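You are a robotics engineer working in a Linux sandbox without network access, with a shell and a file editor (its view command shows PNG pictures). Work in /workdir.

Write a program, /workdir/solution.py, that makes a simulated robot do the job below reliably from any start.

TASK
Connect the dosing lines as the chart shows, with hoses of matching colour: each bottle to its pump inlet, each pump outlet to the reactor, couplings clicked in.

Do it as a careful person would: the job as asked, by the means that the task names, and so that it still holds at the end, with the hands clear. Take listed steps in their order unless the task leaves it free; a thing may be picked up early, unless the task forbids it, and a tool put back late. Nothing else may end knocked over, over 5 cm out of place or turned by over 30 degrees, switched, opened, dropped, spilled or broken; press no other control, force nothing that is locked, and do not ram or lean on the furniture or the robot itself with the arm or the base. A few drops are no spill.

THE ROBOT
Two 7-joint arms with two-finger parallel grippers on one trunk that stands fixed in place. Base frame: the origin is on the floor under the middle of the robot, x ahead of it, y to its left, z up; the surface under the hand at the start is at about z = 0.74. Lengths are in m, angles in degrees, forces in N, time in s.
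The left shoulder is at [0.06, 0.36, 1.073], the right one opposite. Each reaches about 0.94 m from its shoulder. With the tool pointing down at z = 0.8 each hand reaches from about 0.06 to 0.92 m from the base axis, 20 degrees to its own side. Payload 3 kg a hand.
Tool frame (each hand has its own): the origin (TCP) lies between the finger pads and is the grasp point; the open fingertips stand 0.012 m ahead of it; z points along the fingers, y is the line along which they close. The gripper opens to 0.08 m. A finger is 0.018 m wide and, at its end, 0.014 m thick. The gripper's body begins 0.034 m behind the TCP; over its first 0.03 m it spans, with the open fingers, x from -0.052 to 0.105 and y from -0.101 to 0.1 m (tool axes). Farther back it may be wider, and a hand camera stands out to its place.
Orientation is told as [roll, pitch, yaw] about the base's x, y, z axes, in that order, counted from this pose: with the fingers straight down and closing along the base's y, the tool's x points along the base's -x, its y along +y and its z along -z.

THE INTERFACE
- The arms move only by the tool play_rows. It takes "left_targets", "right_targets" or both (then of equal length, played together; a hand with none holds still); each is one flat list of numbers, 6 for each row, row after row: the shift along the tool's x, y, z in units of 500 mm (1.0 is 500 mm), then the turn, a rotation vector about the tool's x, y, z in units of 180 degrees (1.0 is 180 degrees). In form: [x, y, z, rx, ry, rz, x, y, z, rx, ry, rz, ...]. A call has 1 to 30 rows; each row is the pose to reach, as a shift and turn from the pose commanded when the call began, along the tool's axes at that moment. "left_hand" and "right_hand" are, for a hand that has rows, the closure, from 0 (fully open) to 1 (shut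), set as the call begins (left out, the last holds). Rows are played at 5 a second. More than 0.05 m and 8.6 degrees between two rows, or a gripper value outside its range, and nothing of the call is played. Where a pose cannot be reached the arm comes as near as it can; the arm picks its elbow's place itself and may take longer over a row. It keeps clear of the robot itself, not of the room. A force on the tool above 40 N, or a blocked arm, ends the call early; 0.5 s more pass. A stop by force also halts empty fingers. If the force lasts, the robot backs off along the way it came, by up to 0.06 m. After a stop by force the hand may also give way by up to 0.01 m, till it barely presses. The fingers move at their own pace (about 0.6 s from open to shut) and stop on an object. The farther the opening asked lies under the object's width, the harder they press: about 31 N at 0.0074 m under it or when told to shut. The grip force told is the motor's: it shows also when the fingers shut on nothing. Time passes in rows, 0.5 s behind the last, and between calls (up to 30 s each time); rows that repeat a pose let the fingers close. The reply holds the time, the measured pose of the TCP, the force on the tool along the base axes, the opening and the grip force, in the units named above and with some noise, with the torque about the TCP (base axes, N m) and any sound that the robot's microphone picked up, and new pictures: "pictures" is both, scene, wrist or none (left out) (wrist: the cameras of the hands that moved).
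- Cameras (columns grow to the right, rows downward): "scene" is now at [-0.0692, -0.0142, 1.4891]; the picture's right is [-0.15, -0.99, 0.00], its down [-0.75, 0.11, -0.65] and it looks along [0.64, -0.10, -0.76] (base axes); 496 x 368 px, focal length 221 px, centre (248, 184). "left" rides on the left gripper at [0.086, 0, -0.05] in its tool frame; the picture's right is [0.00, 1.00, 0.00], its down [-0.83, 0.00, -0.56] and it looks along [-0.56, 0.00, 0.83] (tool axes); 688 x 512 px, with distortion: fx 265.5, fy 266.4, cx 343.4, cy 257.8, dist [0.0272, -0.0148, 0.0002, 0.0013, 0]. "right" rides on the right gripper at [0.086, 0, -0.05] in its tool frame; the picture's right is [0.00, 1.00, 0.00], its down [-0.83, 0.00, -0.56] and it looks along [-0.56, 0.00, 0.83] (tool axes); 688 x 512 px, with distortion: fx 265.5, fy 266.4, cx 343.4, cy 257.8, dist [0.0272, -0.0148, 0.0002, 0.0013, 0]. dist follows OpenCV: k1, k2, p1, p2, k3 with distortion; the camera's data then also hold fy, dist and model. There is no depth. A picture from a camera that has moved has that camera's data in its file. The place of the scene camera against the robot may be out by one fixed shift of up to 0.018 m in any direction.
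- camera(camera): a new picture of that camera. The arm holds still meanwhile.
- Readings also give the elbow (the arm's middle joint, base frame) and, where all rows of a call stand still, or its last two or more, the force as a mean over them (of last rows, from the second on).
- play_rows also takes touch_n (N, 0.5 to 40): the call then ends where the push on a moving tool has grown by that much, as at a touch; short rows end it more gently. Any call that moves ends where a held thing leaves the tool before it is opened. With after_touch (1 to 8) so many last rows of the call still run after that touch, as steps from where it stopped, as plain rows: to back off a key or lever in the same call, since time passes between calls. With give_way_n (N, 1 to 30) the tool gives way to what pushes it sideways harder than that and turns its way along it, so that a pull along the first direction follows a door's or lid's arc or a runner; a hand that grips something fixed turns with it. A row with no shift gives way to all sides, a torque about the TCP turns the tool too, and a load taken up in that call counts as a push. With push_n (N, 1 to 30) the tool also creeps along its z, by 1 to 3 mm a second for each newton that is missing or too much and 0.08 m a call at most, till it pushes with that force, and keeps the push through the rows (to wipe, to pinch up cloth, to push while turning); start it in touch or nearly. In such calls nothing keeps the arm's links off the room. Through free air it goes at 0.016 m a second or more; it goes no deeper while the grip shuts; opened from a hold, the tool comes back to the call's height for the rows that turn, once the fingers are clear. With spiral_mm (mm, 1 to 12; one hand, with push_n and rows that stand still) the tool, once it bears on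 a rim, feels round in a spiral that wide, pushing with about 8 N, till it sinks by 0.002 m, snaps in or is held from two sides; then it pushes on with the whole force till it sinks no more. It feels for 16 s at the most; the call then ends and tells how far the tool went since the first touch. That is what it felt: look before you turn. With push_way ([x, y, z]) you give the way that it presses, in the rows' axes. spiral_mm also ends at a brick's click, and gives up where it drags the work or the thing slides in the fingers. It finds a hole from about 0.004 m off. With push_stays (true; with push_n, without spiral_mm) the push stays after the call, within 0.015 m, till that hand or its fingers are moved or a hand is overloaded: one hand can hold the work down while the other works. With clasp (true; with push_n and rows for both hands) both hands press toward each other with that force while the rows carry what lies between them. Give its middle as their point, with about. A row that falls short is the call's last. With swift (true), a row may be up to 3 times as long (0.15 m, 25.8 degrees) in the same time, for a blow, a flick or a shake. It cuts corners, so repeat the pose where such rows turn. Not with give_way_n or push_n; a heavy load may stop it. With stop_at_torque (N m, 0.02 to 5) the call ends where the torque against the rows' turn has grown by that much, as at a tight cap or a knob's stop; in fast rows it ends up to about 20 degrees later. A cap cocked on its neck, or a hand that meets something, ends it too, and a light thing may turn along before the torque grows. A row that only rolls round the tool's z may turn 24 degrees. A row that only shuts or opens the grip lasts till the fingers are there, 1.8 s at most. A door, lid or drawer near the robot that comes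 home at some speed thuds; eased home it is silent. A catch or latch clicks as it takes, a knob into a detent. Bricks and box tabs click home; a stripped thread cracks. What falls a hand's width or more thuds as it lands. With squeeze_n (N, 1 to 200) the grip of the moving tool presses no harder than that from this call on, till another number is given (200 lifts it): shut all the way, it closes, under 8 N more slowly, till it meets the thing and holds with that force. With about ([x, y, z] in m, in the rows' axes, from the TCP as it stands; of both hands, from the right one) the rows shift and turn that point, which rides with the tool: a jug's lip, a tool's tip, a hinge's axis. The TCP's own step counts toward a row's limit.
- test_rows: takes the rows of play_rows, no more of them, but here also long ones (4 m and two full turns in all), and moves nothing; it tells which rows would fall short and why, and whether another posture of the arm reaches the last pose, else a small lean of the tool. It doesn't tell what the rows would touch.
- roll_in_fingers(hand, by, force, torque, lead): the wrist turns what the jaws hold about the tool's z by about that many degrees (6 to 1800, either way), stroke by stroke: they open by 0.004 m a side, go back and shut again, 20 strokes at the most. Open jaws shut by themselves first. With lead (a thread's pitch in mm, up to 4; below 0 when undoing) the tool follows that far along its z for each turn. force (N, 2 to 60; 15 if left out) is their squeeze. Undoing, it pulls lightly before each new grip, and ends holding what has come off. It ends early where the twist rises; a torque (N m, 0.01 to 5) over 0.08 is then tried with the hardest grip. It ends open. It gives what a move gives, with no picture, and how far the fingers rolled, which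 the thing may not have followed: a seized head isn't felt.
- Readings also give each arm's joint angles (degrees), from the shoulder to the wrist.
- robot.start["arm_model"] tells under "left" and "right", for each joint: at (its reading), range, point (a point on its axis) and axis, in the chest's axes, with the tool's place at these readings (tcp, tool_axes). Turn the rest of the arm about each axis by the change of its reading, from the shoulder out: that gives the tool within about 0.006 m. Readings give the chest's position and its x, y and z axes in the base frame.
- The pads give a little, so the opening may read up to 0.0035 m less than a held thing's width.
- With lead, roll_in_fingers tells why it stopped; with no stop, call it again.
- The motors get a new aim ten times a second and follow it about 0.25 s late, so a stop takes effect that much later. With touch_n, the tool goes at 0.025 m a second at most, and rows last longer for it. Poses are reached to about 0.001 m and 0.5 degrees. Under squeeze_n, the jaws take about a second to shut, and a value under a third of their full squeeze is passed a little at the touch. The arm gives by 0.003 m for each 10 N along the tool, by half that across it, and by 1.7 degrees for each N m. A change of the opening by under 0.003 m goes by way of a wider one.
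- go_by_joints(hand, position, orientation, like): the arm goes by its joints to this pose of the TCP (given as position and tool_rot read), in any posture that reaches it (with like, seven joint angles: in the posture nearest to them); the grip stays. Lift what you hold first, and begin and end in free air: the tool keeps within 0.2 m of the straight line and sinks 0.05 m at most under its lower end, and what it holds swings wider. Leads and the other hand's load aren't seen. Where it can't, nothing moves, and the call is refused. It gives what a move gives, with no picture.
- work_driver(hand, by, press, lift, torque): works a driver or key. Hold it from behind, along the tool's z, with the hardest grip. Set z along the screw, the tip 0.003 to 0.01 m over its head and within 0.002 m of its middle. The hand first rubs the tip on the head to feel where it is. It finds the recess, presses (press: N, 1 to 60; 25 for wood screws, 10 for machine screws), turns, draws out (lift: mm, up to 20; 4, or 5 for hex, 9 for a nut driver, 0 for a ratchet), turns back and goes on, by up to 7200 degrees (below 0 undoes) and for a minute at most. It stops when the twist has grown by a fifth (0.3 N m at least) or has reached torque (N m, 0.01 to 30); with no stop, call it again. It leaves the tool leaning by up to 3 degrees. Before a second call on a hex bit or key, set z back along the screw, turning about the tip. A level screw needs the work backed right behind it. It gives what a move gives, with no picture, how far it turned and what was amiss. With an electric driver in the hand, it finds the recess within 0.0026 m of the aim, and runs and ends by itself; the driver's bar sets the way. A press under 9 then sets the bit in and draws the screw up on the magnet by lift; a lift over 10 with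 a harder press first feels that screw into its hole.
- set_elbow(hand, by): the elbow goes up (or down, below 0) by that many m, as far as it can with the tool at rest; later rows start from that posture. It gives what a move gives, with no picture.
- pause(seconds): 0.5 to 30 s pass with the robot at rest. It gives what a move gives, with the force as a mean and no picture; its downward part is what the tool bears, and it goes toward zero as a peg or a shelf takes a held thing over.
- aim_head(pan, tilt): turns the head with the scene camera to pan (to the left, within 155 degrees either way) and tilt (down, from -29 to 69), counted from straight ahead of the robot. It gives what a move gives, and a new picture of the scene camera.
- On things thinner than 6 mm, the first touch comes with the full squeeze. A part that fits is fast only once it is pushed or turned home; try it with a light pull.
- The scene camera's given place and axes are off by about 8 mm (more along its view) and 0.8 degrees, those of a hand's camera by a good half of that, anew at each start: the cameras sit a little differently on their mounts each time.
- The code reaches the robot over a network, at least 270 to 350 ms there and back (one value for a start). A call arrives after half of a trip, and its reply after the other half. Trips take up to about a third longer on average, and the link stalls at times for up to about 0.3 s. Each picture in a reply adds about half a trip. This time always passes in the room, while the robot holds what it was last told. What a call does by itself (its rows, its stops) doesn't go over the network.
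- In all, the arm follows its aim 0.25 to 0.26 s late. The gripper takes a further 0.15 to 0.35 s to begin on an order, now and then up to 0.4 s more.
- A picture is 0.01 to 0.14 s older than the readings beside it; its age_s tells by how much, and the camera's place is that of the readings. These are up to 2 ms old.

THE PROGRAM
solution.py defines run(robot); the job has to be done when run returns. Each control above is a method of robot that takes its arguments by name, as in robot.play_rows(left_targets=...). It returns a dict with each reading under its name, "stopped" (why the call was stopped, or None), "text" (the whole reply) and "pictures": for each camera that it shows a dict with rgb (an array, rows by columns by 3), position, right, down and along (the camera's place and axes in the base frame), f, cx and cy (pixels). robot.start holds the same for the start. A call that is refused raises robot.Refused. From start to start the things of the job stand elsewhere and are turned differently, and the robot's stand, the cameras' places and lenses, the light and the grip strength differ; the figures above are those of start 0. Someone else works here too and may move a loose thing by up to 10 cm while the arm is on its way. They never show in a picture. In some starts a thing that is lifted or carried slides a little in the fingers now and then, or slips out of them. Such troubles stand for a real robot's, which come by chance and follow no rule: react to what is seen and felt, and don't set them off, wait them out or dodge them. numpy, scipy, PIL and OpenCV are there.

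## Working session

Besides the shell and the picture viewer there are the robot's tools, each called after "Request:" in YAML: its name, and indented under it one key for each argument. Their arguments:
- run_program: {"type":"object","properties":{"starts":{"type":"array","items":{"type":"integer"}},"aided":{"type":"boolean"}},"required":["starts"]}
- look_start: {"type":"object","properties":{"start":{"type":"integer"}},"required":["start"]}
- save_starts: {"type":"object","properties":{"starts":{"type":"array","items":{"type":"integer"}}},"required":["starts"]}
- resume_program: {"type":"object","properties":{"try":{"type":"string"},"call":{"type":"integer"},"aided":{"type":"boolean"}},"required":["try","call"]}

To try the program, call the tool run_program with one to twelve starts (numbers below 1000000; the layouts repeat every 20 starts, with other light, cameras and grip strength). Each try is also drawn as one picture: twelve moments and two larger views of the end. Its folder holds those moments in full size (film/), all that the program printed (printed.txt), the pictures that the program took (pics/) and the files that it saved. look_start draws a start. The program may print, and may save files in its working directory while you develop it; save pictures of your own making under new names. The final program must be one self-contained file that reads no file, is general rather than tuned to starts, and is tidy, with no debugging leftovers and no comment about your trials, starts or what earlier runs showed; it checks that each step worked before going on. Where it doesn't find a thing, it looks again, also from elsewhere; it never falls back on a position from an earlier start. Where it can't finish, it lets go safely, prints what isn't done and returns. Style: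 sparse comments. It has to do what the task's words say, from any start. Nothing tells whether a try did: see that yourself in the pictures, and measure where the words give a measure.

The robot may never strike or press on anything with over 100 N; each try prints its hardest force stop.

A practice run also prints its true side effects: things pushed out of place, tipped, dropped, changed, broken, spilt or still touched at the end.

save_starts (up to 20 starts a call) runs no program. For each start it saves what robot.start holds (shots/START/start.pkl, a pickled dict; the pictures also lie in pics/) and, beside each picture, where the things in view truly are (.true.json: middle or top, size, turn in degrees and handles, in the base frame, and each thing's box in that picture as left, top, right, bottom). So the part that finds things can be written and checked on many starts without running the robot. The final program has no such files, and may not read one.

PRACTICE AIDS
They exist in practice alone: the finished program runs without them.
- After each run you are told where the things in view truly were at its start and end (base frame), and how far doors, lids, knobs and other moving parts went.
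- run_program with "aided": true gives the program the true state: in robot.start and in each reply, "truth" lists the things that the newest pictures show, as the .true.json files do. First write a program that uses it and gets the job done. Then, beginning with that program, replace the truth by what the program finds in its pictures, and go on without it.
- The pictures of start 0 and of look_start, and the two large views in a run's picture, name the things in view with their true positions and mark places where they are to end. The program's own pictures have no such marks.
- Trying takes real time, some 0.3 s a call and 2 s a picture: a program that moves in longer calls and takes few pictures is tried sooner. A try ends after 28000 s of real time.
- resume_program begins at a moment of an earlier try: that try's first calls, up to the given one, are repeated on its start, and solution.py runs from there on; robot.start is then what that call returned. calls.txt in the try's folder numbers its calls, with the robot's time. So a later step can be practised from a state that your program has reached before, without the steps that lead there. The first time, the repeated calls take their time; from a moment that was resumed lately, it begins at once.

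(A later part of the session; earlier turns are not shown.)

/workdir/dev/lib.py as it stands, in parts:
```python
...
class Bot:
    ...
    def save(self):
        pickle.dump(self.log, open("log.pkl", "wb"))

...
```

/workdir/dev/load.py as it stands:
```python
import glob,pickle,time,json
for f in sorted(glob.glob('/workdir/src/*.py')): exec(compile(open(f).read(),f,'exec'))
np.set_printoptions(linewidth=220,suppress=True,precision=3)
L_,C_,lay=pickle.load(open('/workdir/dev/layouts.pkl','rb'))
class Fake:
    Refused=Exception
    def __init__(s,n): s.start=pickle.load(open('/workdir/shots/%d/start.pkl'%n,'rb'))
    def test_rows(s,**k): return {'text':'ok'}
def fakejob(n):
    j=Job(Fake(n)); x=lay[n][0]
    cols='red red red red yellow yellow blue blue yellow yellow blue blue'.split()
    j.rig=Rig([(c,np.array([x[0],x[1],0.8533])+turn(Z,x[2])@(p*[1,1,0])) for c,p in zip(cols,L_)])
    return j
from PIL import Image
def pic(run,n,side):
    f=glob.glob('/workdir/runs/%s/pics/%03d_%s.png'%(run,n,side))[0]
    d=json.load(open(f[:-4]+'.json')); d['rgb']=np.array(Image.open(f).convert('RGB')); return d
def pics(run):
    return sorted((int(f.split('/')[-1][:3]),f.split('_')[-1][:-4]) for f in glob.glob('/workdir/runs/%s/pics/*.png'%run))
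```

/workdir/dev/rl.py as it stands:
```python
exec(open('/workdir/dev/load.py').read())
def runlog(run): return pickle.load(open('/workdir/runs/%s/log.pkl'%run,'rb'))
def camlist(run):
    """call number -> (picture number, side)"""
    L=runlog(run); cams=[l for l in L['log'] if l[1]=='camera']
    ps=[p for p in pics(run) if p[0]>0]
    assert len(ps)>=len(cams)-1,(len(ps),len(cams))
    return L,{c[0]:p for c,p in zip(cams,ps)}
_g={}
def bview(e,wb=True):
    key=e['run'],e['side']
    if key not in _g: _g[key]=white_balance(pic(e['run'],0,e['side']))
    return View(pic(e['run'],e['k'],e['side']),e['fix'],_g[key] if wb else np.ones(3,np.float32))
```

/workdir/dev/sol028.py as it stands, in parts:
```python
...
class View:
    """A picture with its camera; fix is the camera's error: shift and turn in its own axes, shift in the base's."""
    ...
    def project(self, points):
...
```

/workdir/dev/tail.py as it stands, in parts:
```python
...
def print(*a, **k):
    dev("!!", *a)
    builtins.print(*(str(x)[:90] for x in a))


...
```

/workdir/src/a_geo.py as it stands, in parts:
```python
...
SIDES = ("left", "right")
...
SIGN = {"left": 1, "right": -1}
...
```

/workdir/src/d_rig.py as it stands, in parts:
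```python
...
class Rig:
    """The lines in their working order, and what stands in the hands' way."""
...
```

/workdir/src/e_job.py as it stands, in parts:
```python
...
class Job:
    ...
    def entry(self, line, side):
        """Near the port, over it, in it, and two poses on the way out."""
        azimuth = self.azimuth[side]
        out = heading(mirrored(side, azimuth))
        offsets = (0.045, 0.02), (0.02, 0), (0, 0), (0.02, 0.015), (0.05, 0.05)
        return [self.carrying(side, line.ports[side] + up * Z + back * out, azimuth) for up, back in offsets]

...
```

View /workdir/runs/028_start203/film.png

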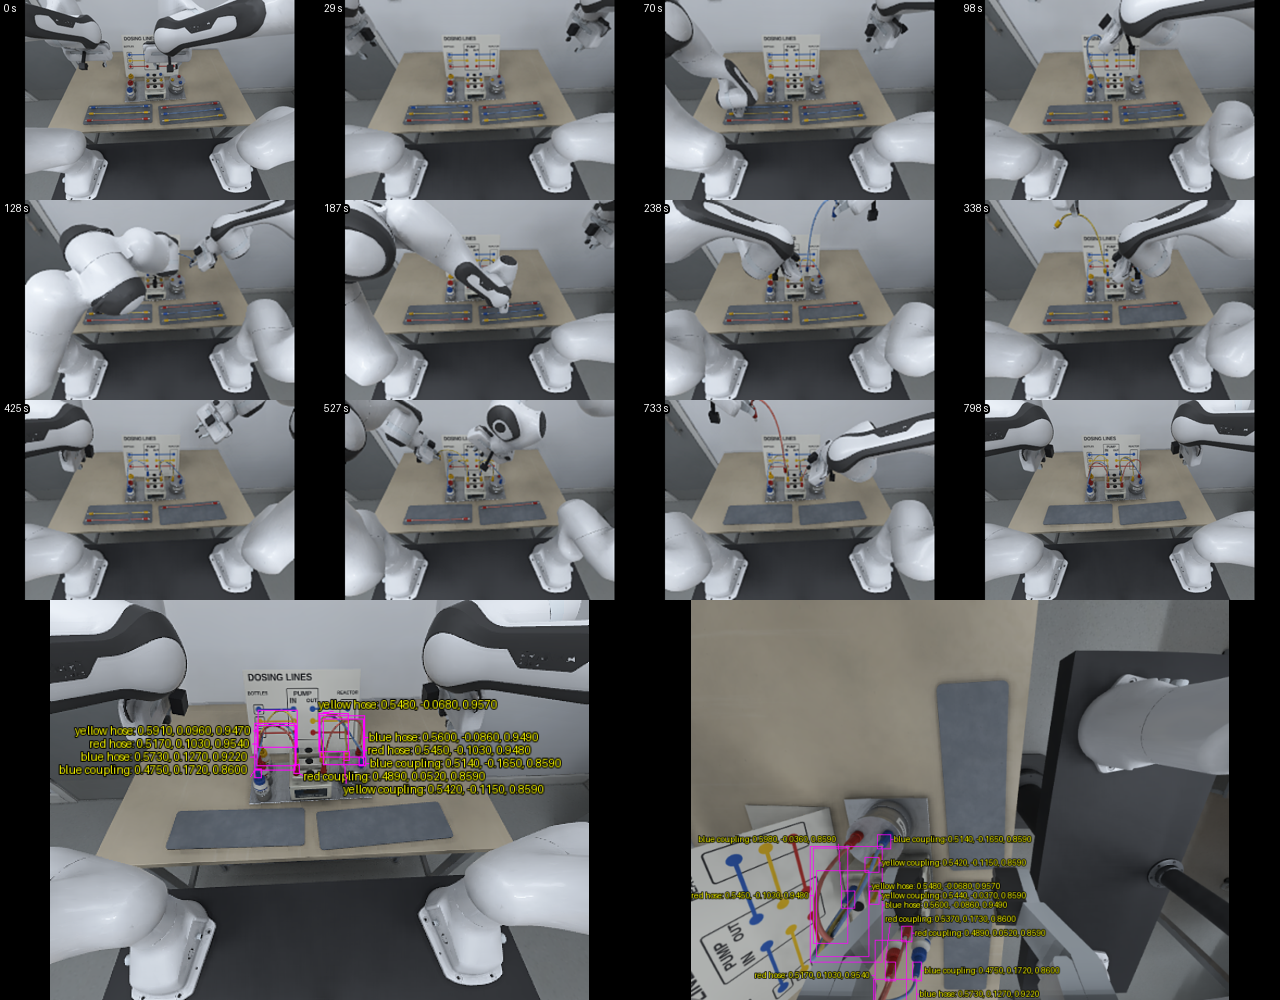

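```bash
cd /workdir && cat > dev/ends.py <<'EOF'
exec(open('/workdir/dev/rl.py').read())
import sys
from PIL import ImageDraw
runs=[d.split('/')[-1] for d in sorted(glob.glob('/workdir/runs/%s_start*'%sys.argv[1]),key=lambda d:int(d.split('start')[1]))]
W,H=250,250; sheet=Image.new('RGB',(W*6,H*-(-len(runs)//3)))
for i,run in enumerate(runs):
    x=lay[int(run.split('start')[1])%20][0]
    last={s:k for k,s in pics(run) if s in SIDES}
    for m,side in enumerate(SIDES):
        p=pic(run,last[side],side); v=View(p,np.zeros(9),np.ones(3,np.float32))
        c=v.project(np.array([x[0],x[1]+0.09*SIGN[side],0.87]))[0]
        im=Image.fromarray(p['rgb']).crop((int(c[0])-85,int(c[1])-85,int(c[0])+85,int(c[1])+85)).resize((W,H),Image.LANCZOS)
        ImageDraw.Draw(im).text((3,3),run[9:]+' '+side,fill=(255,0,255)); sheet.paste(im,((i%3*2+m)*W,i//3*H))
sheet.save('/workdir/dev/a.png')
EOF
python3 dev/ends.py 028
cat > dev/t53.py <<'EOF'
exec(open('/workdir/dev/rl.py').read())
import collections
R=[]
for d in sorted(glob.glob('/workdir/runs/02[567]_start*')):
    run=d.split('/')[-1]; L=runlog(run); log=L['log']; j=fakejob(0); j.rig=Rig(L['ports'])
    for i,(n,control,who,now,state) in enumerate(log[:-1]):
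        if 'press' in who and 'leave' in log[i+1][2] and 'press' in log[i-1][2]:
            prev=log[i-1][3]; s=min(SIDES,key=lambda s:now[s+'_position'][2]); p=np.array(prev[s+'_position'])
            line=min(j.rig.lines,key=lambda l:np.linalg.norm(l.ports[s]-p)); j.held,j.azimuth=state['held'],state['azimuth']
            z=[t['centre'][2] for t in prev['truth'] if 'coupling' in t['name'] and np.linalg.norm(np.array(t['centre'])-p)<0.03][:1]
            bottle=s==line.outer=='left'
            if z: R.append((round(1000*(z[0]-0.859))-bottle,1000*(p[2]-j.entry(line,s)[2][0][2]),1000*(now[s+'_position'][2]-p[2]),s==line.inner,np.linalg.norm(now[s+'_contact_force'])))
R=np.array(R)
for k in np.unique(R[:,0]):
    r=R[R[:,0]==k]; print('coupling %d mm high: n=%d hand above seat'%(k,len(r)),np.percentile(r[:,1],[0,5,50,95,100]).round(1),'follow-up travel',np.percentile(r[:,2],[0,5,50]).round(1),'pump',int(r[:,3].sum()))
print('end force',np.percentile(R[:,4],[0,5,50,95,100]).round(1))
EOF
python3 dev/t53.py
```

```text
coupling 0 mm high: n=233 hand above seat [-3.7 -1.  -0.2  0.5  0.9] follow-up travel [-2.5 -0.4 -0.2] pump 124
coupling 1 mm high: n=15 hand above seat [-2.1 -1.4 -0.2  1.2  1.2] follow-up travel [-1.6 -1.4 -0.3] pump 6
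coupling 3 mm high: n=1 hand above seat [1.6 1.6 1.6 1.6 1.6] follow-up travel [-1.8 -1.8 -1.8] pump 0
coupling 5 mm high: n=1 hand above seat [5.2 5.2 5.2 5.2 5.2] follow-up travel [-0.8 -0.8 -0.8] pump 0
end force [ 3.2 16.4 18.  19.8 21. ]
```

View /workdir/dev/a.png

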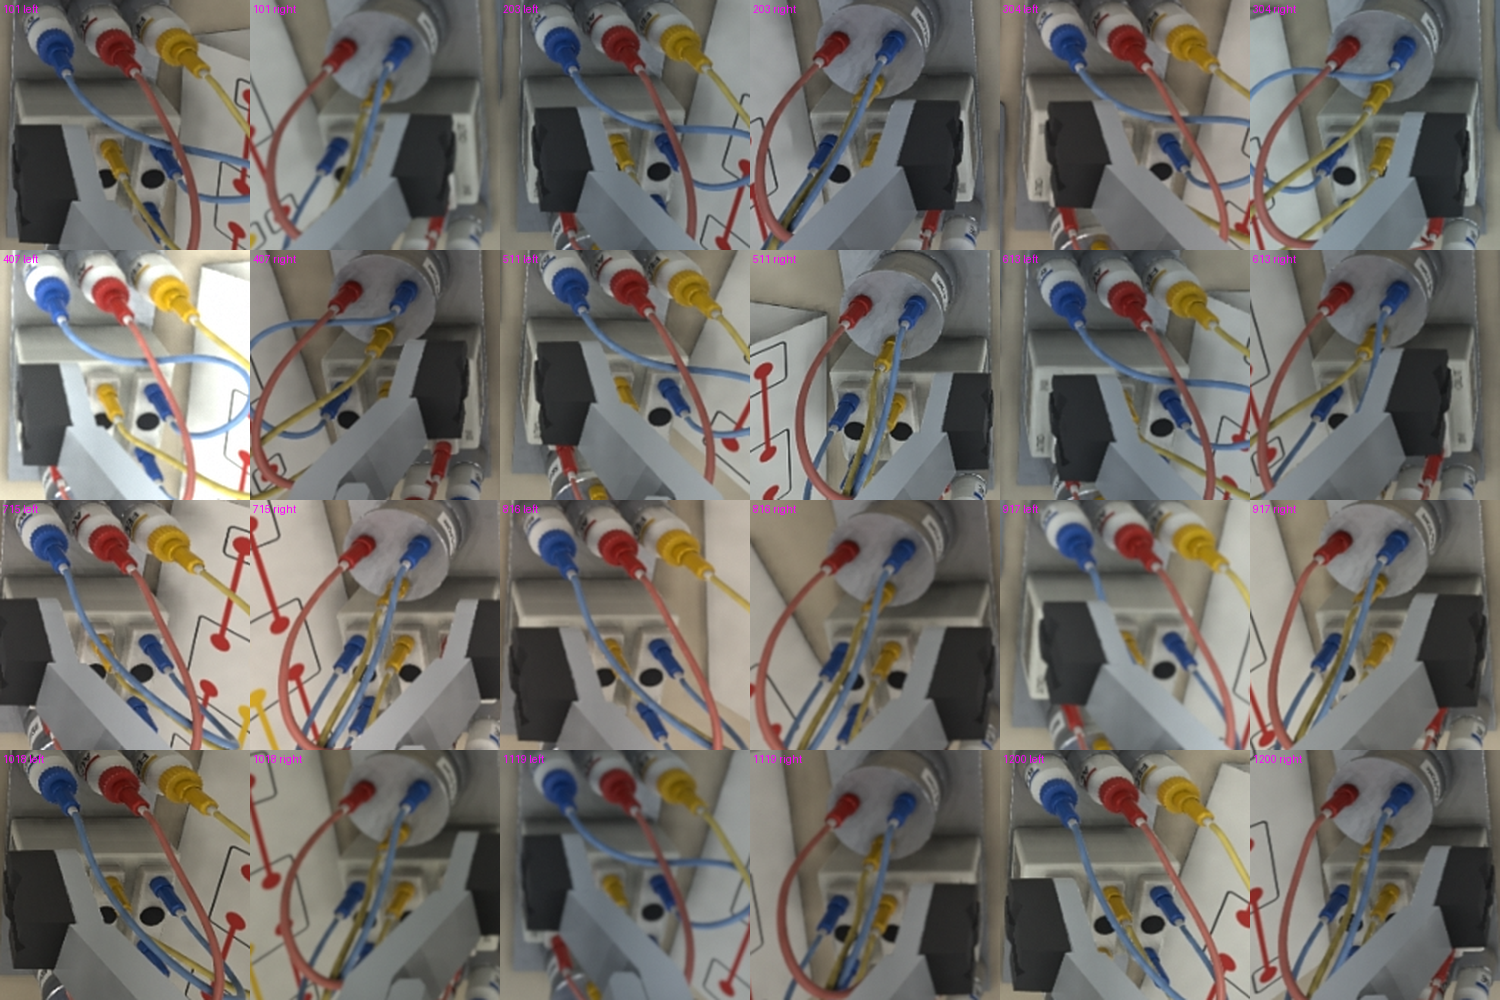

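```bash
cd /workdir && md5sum solution.py dev/sol028.py && wc -l solution.py src/*.py && cat dev/build.sh && ls
```

```text
315c2a894d7d2939f54ec409d89d6567  solution.py
315c2a894d7d2939f54ec409d89d6567  dev/sol028.py
  1100 solution.py
   112 src/a_geo.py
   249 src/b_see.py
   139 src/c_arm.py
    63 src/d_rig.py
   537 src/e_job.py
  2200 total
#!/bin/sh
cd /workdir; cat src/*.py "$@" > solution.py; python3 -m py_compile solution.py && wc -l solution.py; rm -rf __pycache__
dev
pics
runs
shots
solution.py
src
start0
```

```bash
cd /workdir && sed -n 1,560p solution.py
```

```text
"""Connects the dosing lines: every bottle to its pump inlet, every pump outlet to the reactor.

One hand lifts a hose, the hands take its two couplings as they dangle, and each plugs its
end in until it clicks. The pump's rows are done from the back to the front.
"""
from collections import namedtuple
from contextlib import suppress
from itertools import product

import cv2
import numpy as np
from scipy import ndimage
from scipy.optimize import least_squares
from scipy.sparse.csgraph import connected_components, dijkstra
from scipy.spatial import cKDTree
from scipy.spatial.transform import Rotation

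SIDES = ("left", "right")
OTHER = {"left": "right", "right": "left"}
SIGN = {"left": 1, "right": -1}
Y, Z = np.eye(3)[1:]
TOOL_DOWN = np.diag([-1.0, 1.0, -1.0])
HANGING = np.diag([1.0, -1.0, -1.0])
CAMERA = np.array([0.086, 0, -0.05])

SURFACE = 0.74
PORT_HEIGHT = 0.1133
TUBE = 0.31
COUPLING = 0.035
BODY = np.array([[r * np.cos(a), r * np.sin(a), -z] for r, z in ((0.00817, 0), (0.00817, 0.025), (0.0057, 0.027))
                 for a in np.radians(22.5 + 45 * np.arange(8))])

# A coupling is held aslant: steeper, the hand meets the hose; flatter, its camera meets the pump.
SLANT = 44.0
GRIP_BACK = 0.0245
GRIP_OUT = 0.008


class Trouble(Exception):
    """A step did not go as planned."""


def unit(v):
    return np.asarray(v, float) / np.linalg.norm(v)


def turn(axis, degrees):
    return Rotation.from_rotvec(unit(axis) * np.radians(degrees)).as_matrix()


def rotvec(matrix):
    return Rotation.from_matrix(matrix).as_rotvec()


def heading(azimuth):
    return np.array([np.cos(np.radians(azimuth)), np.sin(np.radians(azimuth)), 0.0])


def mirrored(side, azimuth):
    """An azimuth given for the left hand, as it is for this hand."""
    return azimuth if side == "left" else 360 - azimuth


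def axes(azimuth, lean):
    """Tool axes with the camera toward the azimuth and the wrist leaning that way."""
    return turn(Z, azimuth - 180) @ turn(Y, -lean) @ TOOL_DOWN


def shifted(pose, by):
    return pose[0] + by, pose[1]


def steps(a, b, step, angle):
    return int(max(np.linalg.norm(b[0] - a[0]) / step, np.degrees(np.linalg.norm(rotvec(a[1].T @ b[1]))) / angle)) + 1


def between(a, b, n):
    """n even steps from one pose to another."""
    t = np.arange(1, n + 1)[:, None] / n
    return list(zip(a[0] + t * (b[0] - a[0]), a[1] @ Rotation.from_rotvec(t * rotvec(a[1].T @ b[1])).as_matrix()))


def hold_pose(shoulder, azimuth, axis=-Z):
    """Tool pose that grips a coupling from the azimuth; the axis points toward the coupling's tip."""
    out = unit(heading(azimuth) - axis * (heading(azimuth) @ axis))
    c, s = np.cos(np.radians(SLANT)), np.sin(np.radians(SLANT))
    x, z = s * axis + c * out, c * axis - s * out
    return shoulder - GRIP_BACK * axis + GRIP_OUT * out, np.column_stack([x, np.cross(z, x), z])


def view_pose(target, azimuth, lean, distance):
    tool = axes(azimuth, lean)
    return target - tool @ (distance * np.array([-0.56, 0, 0.83]) + CAMERA), tool


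HAND = [(np.array(middle), np.array(half), turn(Y, tilt)) for middle, half, tilt in (
    ((0, 0, -0.047), (0.020, 0.100, 0.013), 0),
    ((0, 0, -0.085), (0.032, 0.102, 0.025), 0),
    ((0, 0, -0.190), (0.055, 0.055, 0.080), 0),
    ((-0.042, 0, -0.075), (0.011, 0.035, 0.028), 0),
    ((0.060, 0, -0.080), (0.030, 0.008, 0.008), 0),
    ((0.095, 0, -0.070), (0.0125, 0.021, 0.0125), -34))]


def clearance(pose, points):
    """Distance of each point from the hand's body, camera and wrist; below zero inside them."""
    local = (points - pose[0]) @ pose[1]
    best = np.full(len(points), np.inf)
    for middle, half, frame in HAND:
        d = np.abs((local - middle) @ frame) - half
        best = np.minimum(best, np.linalg.norm(np.maximum(d, 0), axis=1) + np.minimum(d.max(1), 0))
    return best


# Per colour: hue, its tolerance, and the mix of log channels in which a tube stands out, with the least contrast.
COLOURS = {"red": (0, 18, (1, -1, 0), 0.22),
           "yellow": (50, 16, (0.5, 0.5, -1), 0.22),
           "blue": (219, 20, (-1, 0, 1), 0.14)}
EDGE_POINTS = 120


def white_balance(picture):
    """Gains for the three channels that make the picture's commonest grey neutral."""
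    rgb = np.asarray(picture["rgb"])[::3, ::3].reshape(-1, 3)
    logs = np.log(rgb[(rgb.min(1) > 30) & (rgb.max(1) < 245)].astype(np.float32))
    tints, cast = logs - logs[:, 1:2], np.zeros(3, np.float32)
    for radius in (0.3, 0.2, 0.1, 0.1, 0.07, 0.07):
        near = tints[np.linalg.norm(tints - cast, axis=1) < radius]
        cast = np.median(near, axis=0) if len(near) else cast
    return np.exp(-cast)


class View:
    """A picture with its camera; fix is the camera's error: shift and turn in its own axes, shift in the base's."""

    def __init__(self, picture, fix, gains):
        self.rgb = np.asarray(picture["rgb"], np.float32) * gains
        self.lens = np.array([[picture["f"], 0, picture["cx"] - 0.5],
                              [0, picture.get("fy", picture["f"]), picture["cy"] - 0.5], [0, 0, 1.0]])
        self.dist = np.array(picture.get("dist", np.zeros(5)), float)
        told = np.column_stack([picture["right"], picture["down"], picture["along"]])
        self.told = np.array(picture["position"], float), Rotation.from_matrix(told).as_matrix()
        self.mount(fix)
        self.hue, self.sat, self.val = cv2.split(cv2.cvtColor(self.rgb / 255, cv2.COLOR_RGB2HSV))

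    def mount(self, fix):
        self.place = self.told[0] + self.told[1] @ fix[:3] + fix[6:]
        self.axes = self.told[1] @ Rotation.from_rotvec(fix[3:6]).as_matrix()

    def project(self, points):
        c = (np.atleast_2d(points) - self.place) @ self.axes
        x, y = (c[:, :2] / np.maximum(c[:, 2:], 1e-3)).T
        k1, k2, p1, p2, k3 = self.dist
        r2 = np.minimum(x * x + y * y, 3.0)
        gain = 1 + r2 * (k1 + r2 * (k2 + r2 * k3))
        u = x * gain + 2 * p1 * x * y + p2 * (r2 + 2 * x * x)
        v = y * gain + p1 * (r2 + 2 * y * y) + 2 * p2 * x * y
        return np.column_stack([u, v]) * np.diag(self.lens)[:2] + self.lens[:2, 2]

    def rays(self, pixels):
        flat = cv2.undistortPoints(np.reshape(pixels, (-1, 1, 2)).astype(float), self.lens, self.dist)[:, 0]
        d = np.column_stack([flat, np.ones(len(flat))]) @ self.axes.T
        return d / np.linalg.norm(d, axis=1, keepdims=True)

    def on_level(self, pixels, z):
        d = self.rays(pixels)
        return self.place + d * ((z - self.place[2]) / np.minimum(d[:, 2:], -1e-3))

    def mask(self, colour, saturation):
        hue, tolerance = COLOURS[colour][:2]
        return (np.abs((self.hue - hue + 180) % 360 - 180) < tolerance) & (self.sat > saturation) & (self.val > 0.06)

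    def hose_mask(self, colour):
        mix, least = COLOURS[colour][2:]
        tint = np.log(cv2.GaussianBlur(self.rgb, (0, 0), 0.7) + 4) @ np.float32(mix)
        ground = cv2.medianBlur(np.clip(tint * 100 + 128, 0, 255).astype(np.uint8), 61) / 100 - 1.28
        return self.mask(colour, 0.55) | self.mask(colour, 0.3 if colour == "yellow" else 0.22) & (tint - ground > least)


def find_bores(view):
    """Grey spots that are wholly ringed by one of the colours, as (colour, pixel)."""
    found = []
    chroma = view.sat * view.val
    for colour in COLOURS:
        collar = view.mask(colour, 0.5) & (view.val > 0.12)
        holes, _ = ndimage.label(ndimage.binary_fill_holes(collar) & ~collar)
        for i, box in enumerate(ndimage.find_objects(holes)):
            box = tuple(slice(max(s.start - 4, 0), s.stop + 4) for s in box)
            hole = holes[box] == i + 1
            if hole.sum() < 6 or view.sat[box][hole].min() > 0.38:
                continue
            wide = ndimage.binary_dilation(hole, iterations=2)
            ring = np.median(chroma[box][wide & ~ndimage.binary_dilation(hole)])
            weight = np.clip((0.8 - chroma[box] / ring) / 0.5, 0, 1) * wide
            if weight.sum() >= 4:
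                row, column = ndimage.center_of_mass(weight)
                found.append((colour, np.array([column + box[1].start, row + box[0].start])))
    return found


def adjust(sights, fix):
    """The ports as (colour, point) and a better fix for each hand's camera, from sights (side, view, bores)."""
    ports = []
    for k, (_, view, bores) in enumerate(sights):
        for colour, pixel in bores:
            point = view.on_level(pixel, SURFACE + PORT_HEIGHT)[0]
            same = [p for p in ports if p[0] == colour and np.linalg.norm(p[1] - point) < 0.03]
            if same:
                same[0][2][k] = pixel
            else:
                ports.append((colour, point, {k: pixel}))
    ports = [p for p in ports if len(p[2]) >= 3]
    if not ports:
        return [], fix
    seen = np.array([[k in p[2] for p in ports] for k in range(len(sights))])
    pixels = np.array([[p[2].get(k, (0, 0)) for p in ports] for k in range(len(sights))])

    def fixes(x):
        return {side: fix[side] + change for side, change in zip(SIDES, x[:18].reshape(2, 9))}

    def misses(x):
        for side, view, _ in sights:
            view.mount(fixes(x)[side])
        return (np.array([view.project(x[18:].reshape(-1, 3)) for _, view, _ in sights]) - pixels) * seen[..., None]

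    usual = np.tile(np.repeat([0.006, 0.012, 0.0003], 3), 2)
    x = np.concatenate([np.zeros(18)] + [p[1] for p in ports])
    x = least_squares(lambda x: np.concatenate([misses(x).ravel() / 0.2, x[:18] / usual]), x, loss="soft_l1", x_scale=0.001).x
    agree = ((np.linalg.norm(misses(x), axis=2) < 1.5) & seen).sum(0)
    points = x[18:].reshape(-1, 3)
    good = (agree >= 3) & (np.abs(points[:, 2] - np.median(points[:, 2])) < 0.01)
    return [(p[0], point) for p, point, ok in zip(ports, points, good) if ok], fixes(x)


def outline(view, pose):
    """Corners of a coupling's outline in the picture, its sides and their outward normals."""
    pixels = view.project(pose[0] + BODY @ pose[1].T)
    hull = pixels[cv2.convexHull(pixels.astype(np.float32), returnPoints=False)[:, 0]]
    side = np.roll(hull, -1, 0) - hull
    return hull, side, side[:, ::-1] * [1, -1] / np.maximum(np.linalg.norm(side, axis=1, keepdims=True), 1e-9)


def edge_points(view, mask, pose, reach):
    """Where the colour ends, looked for across the outline."""
    hull, side, normal = outline(view, pose)
    ends = np.concatenate([[0], np.cumsum(np.linalg.norm(side, axis=1))])
    at = np.linspace(0, ends[-1], EDGE_POINTS, endpoint=False)
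    k = np.minimum(np.searchsorted(ends, at, "right") - 1, len(side) - 1)
    start = hull[k] + side[k] * ((at - ends[k]) / np.maximum(ends[k + 1] - ends[k], 1e-9))[:, None]
    t = np.arange(-reach - 2, reach + 2.1, 0.5)
    line = (start[:, None] + t[:, None] * normal[k][:, None]).astype(np.float32)
    rgb, inside = (cv2.remap(a, line[..., 0], line[..., 1], cv2.INTER_CUBIC) for a in (view.rgb, mask))
    change = np.linalg.norm(np.gradient(rgb, axis=1), axis=2)
    score = change[:, 4:-4] * np.clip(inside[:, :-8], 0, 1) * np.clip(1.3 - inside[:, 8:], 0.3, 1)
    near = score.argmax(1)[:, None] + np.arange(2, 7)
    weight = np.take_along_axis(change, near, 1)
    weight = np.clip(weight - 0.6 * weight.max(1, keepdims=True), 0, None) + 1e-9
    return (start + normal[k] * ((weight * t[near]).sum(1) / weight.sum(1))[:, None])[score.max(1) > 5]


def fit_coupling(view, colour, guess, shift, tilt):
    """The pose (shoulder, axes) that fits the picture, and the share of its outline that agrees with it.

    shift (m) and tilt (degrees) tell how far the guess may be out.
    """
    spread = np.array([shift] * 3 + [np.radians(tilt)] * 2 + [0.17])
    mask = view.mask(colour, 0.3).astype(np.float32)

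    def fit(frame):
        def posed(x):
            return guess[0] + x[:3] * spread[:3], frame @ Rotation.from_rotvec(x[3:] * spread[3:]).as_matrix()

        def misses(x):
            hull, _, normal = outline(view, posed(x))
            return (edge @ normal.T - (normal * hull).sum(1)).max(1)

        x = np.zeros(6)
        for reach, soft in ((9, 4.0), (5, 2.0), (3, 0.7), (2, 0.5)):
            edge = edge_points(view, mask, posed(x), reach)
            if len(edge) < 20:
                return guess, 0.0
            x = least_squares(lambda x: np.concatenate([np.arctan(misses(x) / soft) * soft, x]), x, max_nfev=15).x
        return posed(x), np.clip(1 - (misses(x) / 1.5) ** 2, 0, None).sum() / EDGE_POINTS

    return max((fit(guess[1] @ turn(Z, roll)) for roll in (0, 15, 30)), key=lambda f: f[1])


def find_coupling(view, colour, guess, reach):
    """The best fit of a coupling within reach of the guess; on a kinked hose it may point far from plumb."""
    half = BODY[:, 2].min() / 2 * Z
    middle = guess[0] + guess[1] @ half
    depth = max((middle - view.place) @ view.axes[:, 2], 0.05)
    scale = view.lens[0, 0] / depth
    size = 2 * int(0.004 * scale) + 1
    mask = cv2.morphologyEx(view.mask(colour, 0.35).astype(np.uint8), cv2.MORPH_CLOSE, np.ones((3, 3)))
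    mask = cv2.morphologyEx(mask, cv2.MORPH_OPEN, cv2.getStructuringElement(cv2.MORPH_ELLIPSE, (size, size)))
    _, _, stats, pixels = cv2.connectedComponentsWithStats(mask)
    spots = []
    for area, pixel in zip(stats[1:, 4] / scale ** 2 / 0.00043, pixels[1:]):
        ray = view.rays(pixel)[0]
        spots.append(view.place + ray * depth / np.sqrt(area) / (ray @ view.axes[:, 2]))
    spots = [p for p in sorted(spots, key=lambda p: np.linalg.norm(p - middle))[:3] if np.linalg.norm(p - middle) < reach + 0.02]

    def best(middles, frames, tilt):
        fits = [fit_coupling(view, colour, (p - frame @ half, frame), 0.01, tilt) for p in middles for frame in frames]
        near = [fit for fit in fits if np.linalg.norm(fit[0][0] + fit[0][1] @ half - middle) < reach]
        return max(near + [(guess, 0.0)], key=lambda fit: fit[1])

    found, quality = best(spots + [middle], [guess[1]], 4)
    if quality < 0.88:
        middles = [found[0] + found[1] @ half] if quality > 0.4 else spots
        tilted, agreement = best(middles, [turn(heading(a), 35) @ HANGING for a in range(0, 360, 60)], 15)
        if agreement > max(quality + 0.08, 0.65):
            return tilted, agreement
    return found, quality


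def off_plumb(coupling):
    return np.degrees(np.arccos(np.clip(-coupling[1][2, 2], -1, 1)))


def plumbed(coupling):
    """A coupling that seems to hang nearly straight is taken as plumb: one picture tells a small tilt poorly."""
    if off_plumb(coupling) > 6:
        return coupling
    return coupling[0] + (coupling[1][:, 2] + Z) * BODY[:, 2].min() / 2, HANGING


def strands(points, cell=0.003, gap=0.016):
    """Centre lines, in steps of 5 mm, that start at a coupling of a hose in this cloud of points."""
    if len(points) < 30:
        return []
    cells = np.unique(np.round(points / cell), axis=0) * cell
    tree = cKDTree(cells)
    graph = tree.sparse_distance_matrix(tree, gap).tocsr()
    _, labels = connected_components(graph, directed=False)
    lines = []
    for label in np.flatnonzero(np.bincount(labels) >= 30):
        part = np.flatnonzero(labels == label)
        there = dijkstra(graph, False, part[0])[part]
        there = dijkstra(graph, False, part[there.argmax()])[part]
        back = dijkstra(graph, False, part[there.argmax()])[part]
        length = there.max()
        if length < 0.065:
            continue
        at = np.arange(0, length, 0.005)
        weight = np.exp(-0.5 * ((at[:, None] - there) / 0.004) ** 2) * (there + back < length + 0.012)
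        line, bulk = weight @ cells[part] / weight.sum(1, keepdims=True), weight.sum(1)
        for way in (1, -1):
            if bulk[::way][1:5].mean() > 1.35 * np.median(bulk[::way][9:25]):
                lines.append(line[::way])
    return lines


def find_hoses(view, colour, rig):
    """The centre lines of the loose hoses that the picture shows on the table."""
    pixels = np.argwhere(view.hose_mask(colour))[:, ::-1]
    if not len(pixels):
        return []
    points = view.on_level(pixels, rig.table + 0.012)
    return strands(points[(np.linalg.norm(points - view.place, axis=1) < 0.75) & ~rig.hides(view.place, points)])


class Arm:
    """An arm's kinematics, to foresee how its joints go along a path. q holds one posture in each row."""

    def __init__(self, model, chest):
        self.zero = np.array(model["at"])
        self.low, self.high = np.transpose(model["range"])
        self.axes = np.array([unit(a) for a in model["axis"]])
        self.points = np.add(model["point"], chest)
        self.tool = np.add(model["tcp"], chest), Rotation.from_matrix(np.transpose(model["tool_axes"])).as_matrix()

    def forward(self, q):
        """The tool's place and axes, and each joint's point and axis."""
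        turns = Rotation.from_rotvec(((q - self.zero)[..., None] * self.axes).reshape(-1, 3), degrees=True).as_matrix()
        frame, origin, points, hinges = np.tile(np.eye(3), (len(q), 1, 1)), 0, [], []
        for k in range(7):
            points.append(frame @ self.points[k] + origin)
            hinges.append(frame @ self.axes[k])
            frame = frame @ turns[k::7]
            origin = points[-1] - frame @ self.points[k]
        return frame @ self.tool[0] + origin, frame @ self.tool[1], np.stack(points, 1), np.stack(hinges, 1)

    def toward(self, q, pose, rounds):
        """The postures after least joint motion toward the pose, and their margins to the joints' ends."""
        for _ in range(rounds):
            place, frame, points, hinges = self.forward(q)
            miss = np.hstack([pose[0] - place, 0.3 * rotvec(pose[1] @ frame.swapaxes(1, 2))])
            effect = np.concatenate([np.cross(hinges, place[:, None] - points), 0.3 * hinges], 2)
            change = (effect @ np.linalg.solve(effect.swapaxes(1, 2) @ effect + 1e-4 * np.eye(6), miss[..., None]))[..., 0]
            q = q + np.degrees(change / np.maximum(np.abs(change).max(1, keepdims=True) / 0.3, 1))
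        margin = np.minimum(q - self.low, self.high - q).min(1)
        return q, np.minimum(margin, 56 - 4000 * np.linalg.norm(miss, axis=1))

    def follow(self, q, path):
        """For each posture at the path's start, the posture at its end and the least margin on the way."""
        q, least = self.toward(np.atleast_2d(q), path[0], 2)
        for a, b in zip(path, path[1:]):
            for pose in between(a, b, steps(a, b, 0.025, 6)):
                q, margin = self.toward(q, pose, 2)
                least = np.minimum(least, margin)
        return q, least

    def stiff_path(self, q, shift, give):
        """Poses that shift the tool while the wrist's three joints take only a small part in the motion."""
        q, poses, share = q[None].copy(), [], np.array([1, 1, 1, 1, give, give, give])
        for _ in range(17):
            place, frame, points, hinges = self.forward(q)
            poses.append((place[0], frame[0]))
            effect = np.cross(hinges[0], place - points[0]).T * share
            q[0] += np.degrees(share * (effect.T @ np.linalg.solve(effect @ effect.T + 1e-4 * np.eye(3), shift / 16)))
        return poses[::4]

    def best_start(self, usual, path):
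        """The posture, with the elbow swung from the usual one, that follows the path best, and its margin."""
        starts = self.toward(usual[None].astype(float), path[0], 15)[0]
        for _ in range(9):
            ends = self.toward(starts[[0, -1]] + np.outer([-5, 5], [-1, 0, 1, 0, 0, 0, 0]), path[0], 3)[0]
            starts = np.vstack([ends[0], starts, ends[1]])
        least = ndimage.minimum_filter1d(self.follow(starts, path)[1], 3, mode="nearest")
        score = np.minimum(least, 15) - 0.4 * np.abs(np.arange(-9, 10))
        return starts[score.argmax()], score.max()


class Body:
    """The robot's two arms, with their newest readings."""

    def __init__(self, robot):
        self.robot = robot
        self.now = dict(robot.start)
        self.clicks = 0
        self.arms = {side: Arm(robot.start["arm_model"][side], robot.start["chest position"]) for side in SIDES}
        self.gains = {side: white_balance(robot.start["pictures"][side]) for side in SIDES}
        self.fix = {}
        for side in SIDES:
            place, frame = self.pose(side)
            self.fix[side] = np.r_[np.zeros(6), place + frame @ CAMERA - robot.start["pictures"][side]["position"]]

    def call(self, control, **arguments):
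        try:
            reply = getattr(self.robot, control)(**arguments)
        except self.robot.Refused as refusal:
            raise Trouble(f"{control} was refused: {refusal}") from None
        self.now.update(reply)
        self.clicks += "snap" in str(reply.get("heard"))
        return reply

    def pose(self, side):
        turned = Rotation.from_euler("xyz", self.now[side + "_tool_rot"], degrees=True).as_matrix()
        return np.array(self.now[side + "_position"], float), turned @ TOOL_DOWN

    def joints(self, side):
        return np.array(self.now[side + "_joint angles"], float)

    def gap(self, side):
        return self.now[side + "_finger_gap"]

    def load(self, side):
        """The weight that the hand bore when it last stood still."""
        return -self.now[side + "_mean force"][2]

    def view(self, side, reply):
        return View(reply["pictures"][side], self.fix[side], self.gains[side])

    def look(self, side):
        return self.view(side, self.call("camera", camera=side))

    def rows(self, side, poses):
        place, frame = self.pose(side)
        return [float(v) for p, f in poses for v in (*frame.T @ (p - place) / 0.5, *rotvec(frame.T @ f) / np.pi)]

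    def move(self, paths, step=0.03, settle=0, **options):
        """Moves the hands together along straight lines through the poses of their paths."""
        lines = {side: [self.pose(side)] for side in paths}
        for k in range(max(map(len, paths.values()))):
            goals = {side: path[min(k, len(path) - 1)] for side, path in paths.items()}
            n = max(steps(lines[side][-1], goal, step, 7) for side, goal in goals.items())
            for side, goal in goals.items():
                lines[side] += between(lines[side][-1], goal, n)
        lines = {side: line[1:] + line[-1:] * settle for side, line in lines.items()}
        count = max(map(len, lines.values()))
        for part in np.array_split(np.arange(count), -(-count // 22)):
            rows = {side + "_targets": self.rows(side, [line[k] for k in part]) for side, line in lines.items()}
            reply = self.call("play_rows", **rows, **options)
            if reply["stopped"]:
                raise Trouble(reply["stopped"])
            if any(steps(self.pose(side), line[part[-1]], 0.012, 5) > 1 for side, line in lines.items()):
                raise Trouble("a move fell short")

    def swing(self, side, pose, like):
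        """Goes to a pose in free air by the joints, ending in a known posture."""
        orientation = Rotation.from_matrix(pose[1] @ TOOL_DOWN).as_euler("xyz", degrees=True)
        reply = self.call("go_by_joints", hand=side, position=pose[0].tolist(), orientation=orientation.tolist(),
                          like=[float(v) for v in like])
        if reply["stopped"]:
            raise Trouble(reply["stopped"])

    def grip(self, side, closure, **options):
        self.call("play_rows", **{side + "_targets": [0.0] * 24, side + "_hand": closure}, **options)


def column(top, radius, depth):
    """Points on the lid and the wall of an upright cylinder."""
    ring = np.array([heading(a) for a in range(0, 360, 20)]) * radius
    return np.vstack([top, top + ring / 2] + [top + ring - d * Z for d in np.arange(0, depth + 1e-6, 0.012)])


def arch(a, b):
    """Points along a hose that stands plugged into two ports."""
    t = np.radians(np.linspace(0, 180, 33))[:, None]
    rise = 0.14 - 0.25 * max(np.linalg.norm(b - a) - 0.07, 0)
    bow = a + (b - a) * (1 - np.cos(t)) / 2 + Z * (COUPLING + rise * np.sin(t) ** 0.6)
    return np.vstack([bow] + [end + np.outer(np.arange(COUPLING, 0.08, 0.008), Z) for end in (a, b)])


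class Line:
    """One connection: the hand on its side serves the bottle or the reactor, the other hand the pump."""

    def __init__(self, colour, side, pump, outer):
        self.colour, self.outer, self.inner = colour, side, OTHER[side]
        self.ports = {self.inner: pump, self.outer: outer}
        self.plugged = set()

    def __str__(self):
        return f"{self.colour} line on the {self.outer} of the pump"


class Rig:
    """The lines in their working order, and what stands in the hands' way."""

    def __init__(self, ports):
        self.lines = []
        for colour in COLOURS:
            points = sorted((point for c, point in ports if c == colour), key=lambda p: p[1])
            self.lines += [Line(colour, "left", points[2], points[3]), Line(colour, "right", points[1], points[0])]
        self.centre = np.mean([line.ports[line.inner] for line in self.lines], axis=0)
        self.table = self.centre[2] - PORT_HEIGHT
        cramped = "left" if self.centre[1] > 0 else "right"
        row = {line.colour: line.ports[line.inner][0] for line in self.lines}
        self.lines.sort(key=lambda line: (-row[line.colour], line.inner != cramped))

        chart = [(self.centre[0] + 0.12 + h / 2, self.centre[1] + v, SURFACE + h)
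                 for h in np.arange(0, 0.27, 0.015) for v in np.arange(-0.3, 0.31, 0.015)]
        tops = [point for _, point in ports]
        middles = [(a.ports[a.inner] + b.ports[b.inner]) / 2 for a, b in zip(self.lines[::2], self.lines[1::2])]
        blocks = [column(p - 0.012 * Z, 0.037, 0.1) for p in tops + middles]
        self.fixed = np.vstack([chart] + [column(p, 0.01, 0) for p in tops] + blocks)

    def hard(self):
        couplings = [column(line.ports[side] + 0.03 * Z, 0.008, 0.024) for line in self.lines for side in line.plugged]
        return np.vstack([self.fixed] + couplings)

    def soft(self):
        return np.vstack([self.fixed[:1]] + [arch(*line.ports.values()) for line in self.lines if len(line.plugged) == 2])

    def hides(self, eye, points):
        """Whether the lines of sight to the points pass the rig, its hoses or the chart."""
        hidden = np.zeros(len(points), bool)
        for low, high in (((-0.095, -0.22, -0.2), (0.12, 0.2, 0.17)), ((0.12, -0.36, -0.2), (0.6, 0.36, 0.17))):
```

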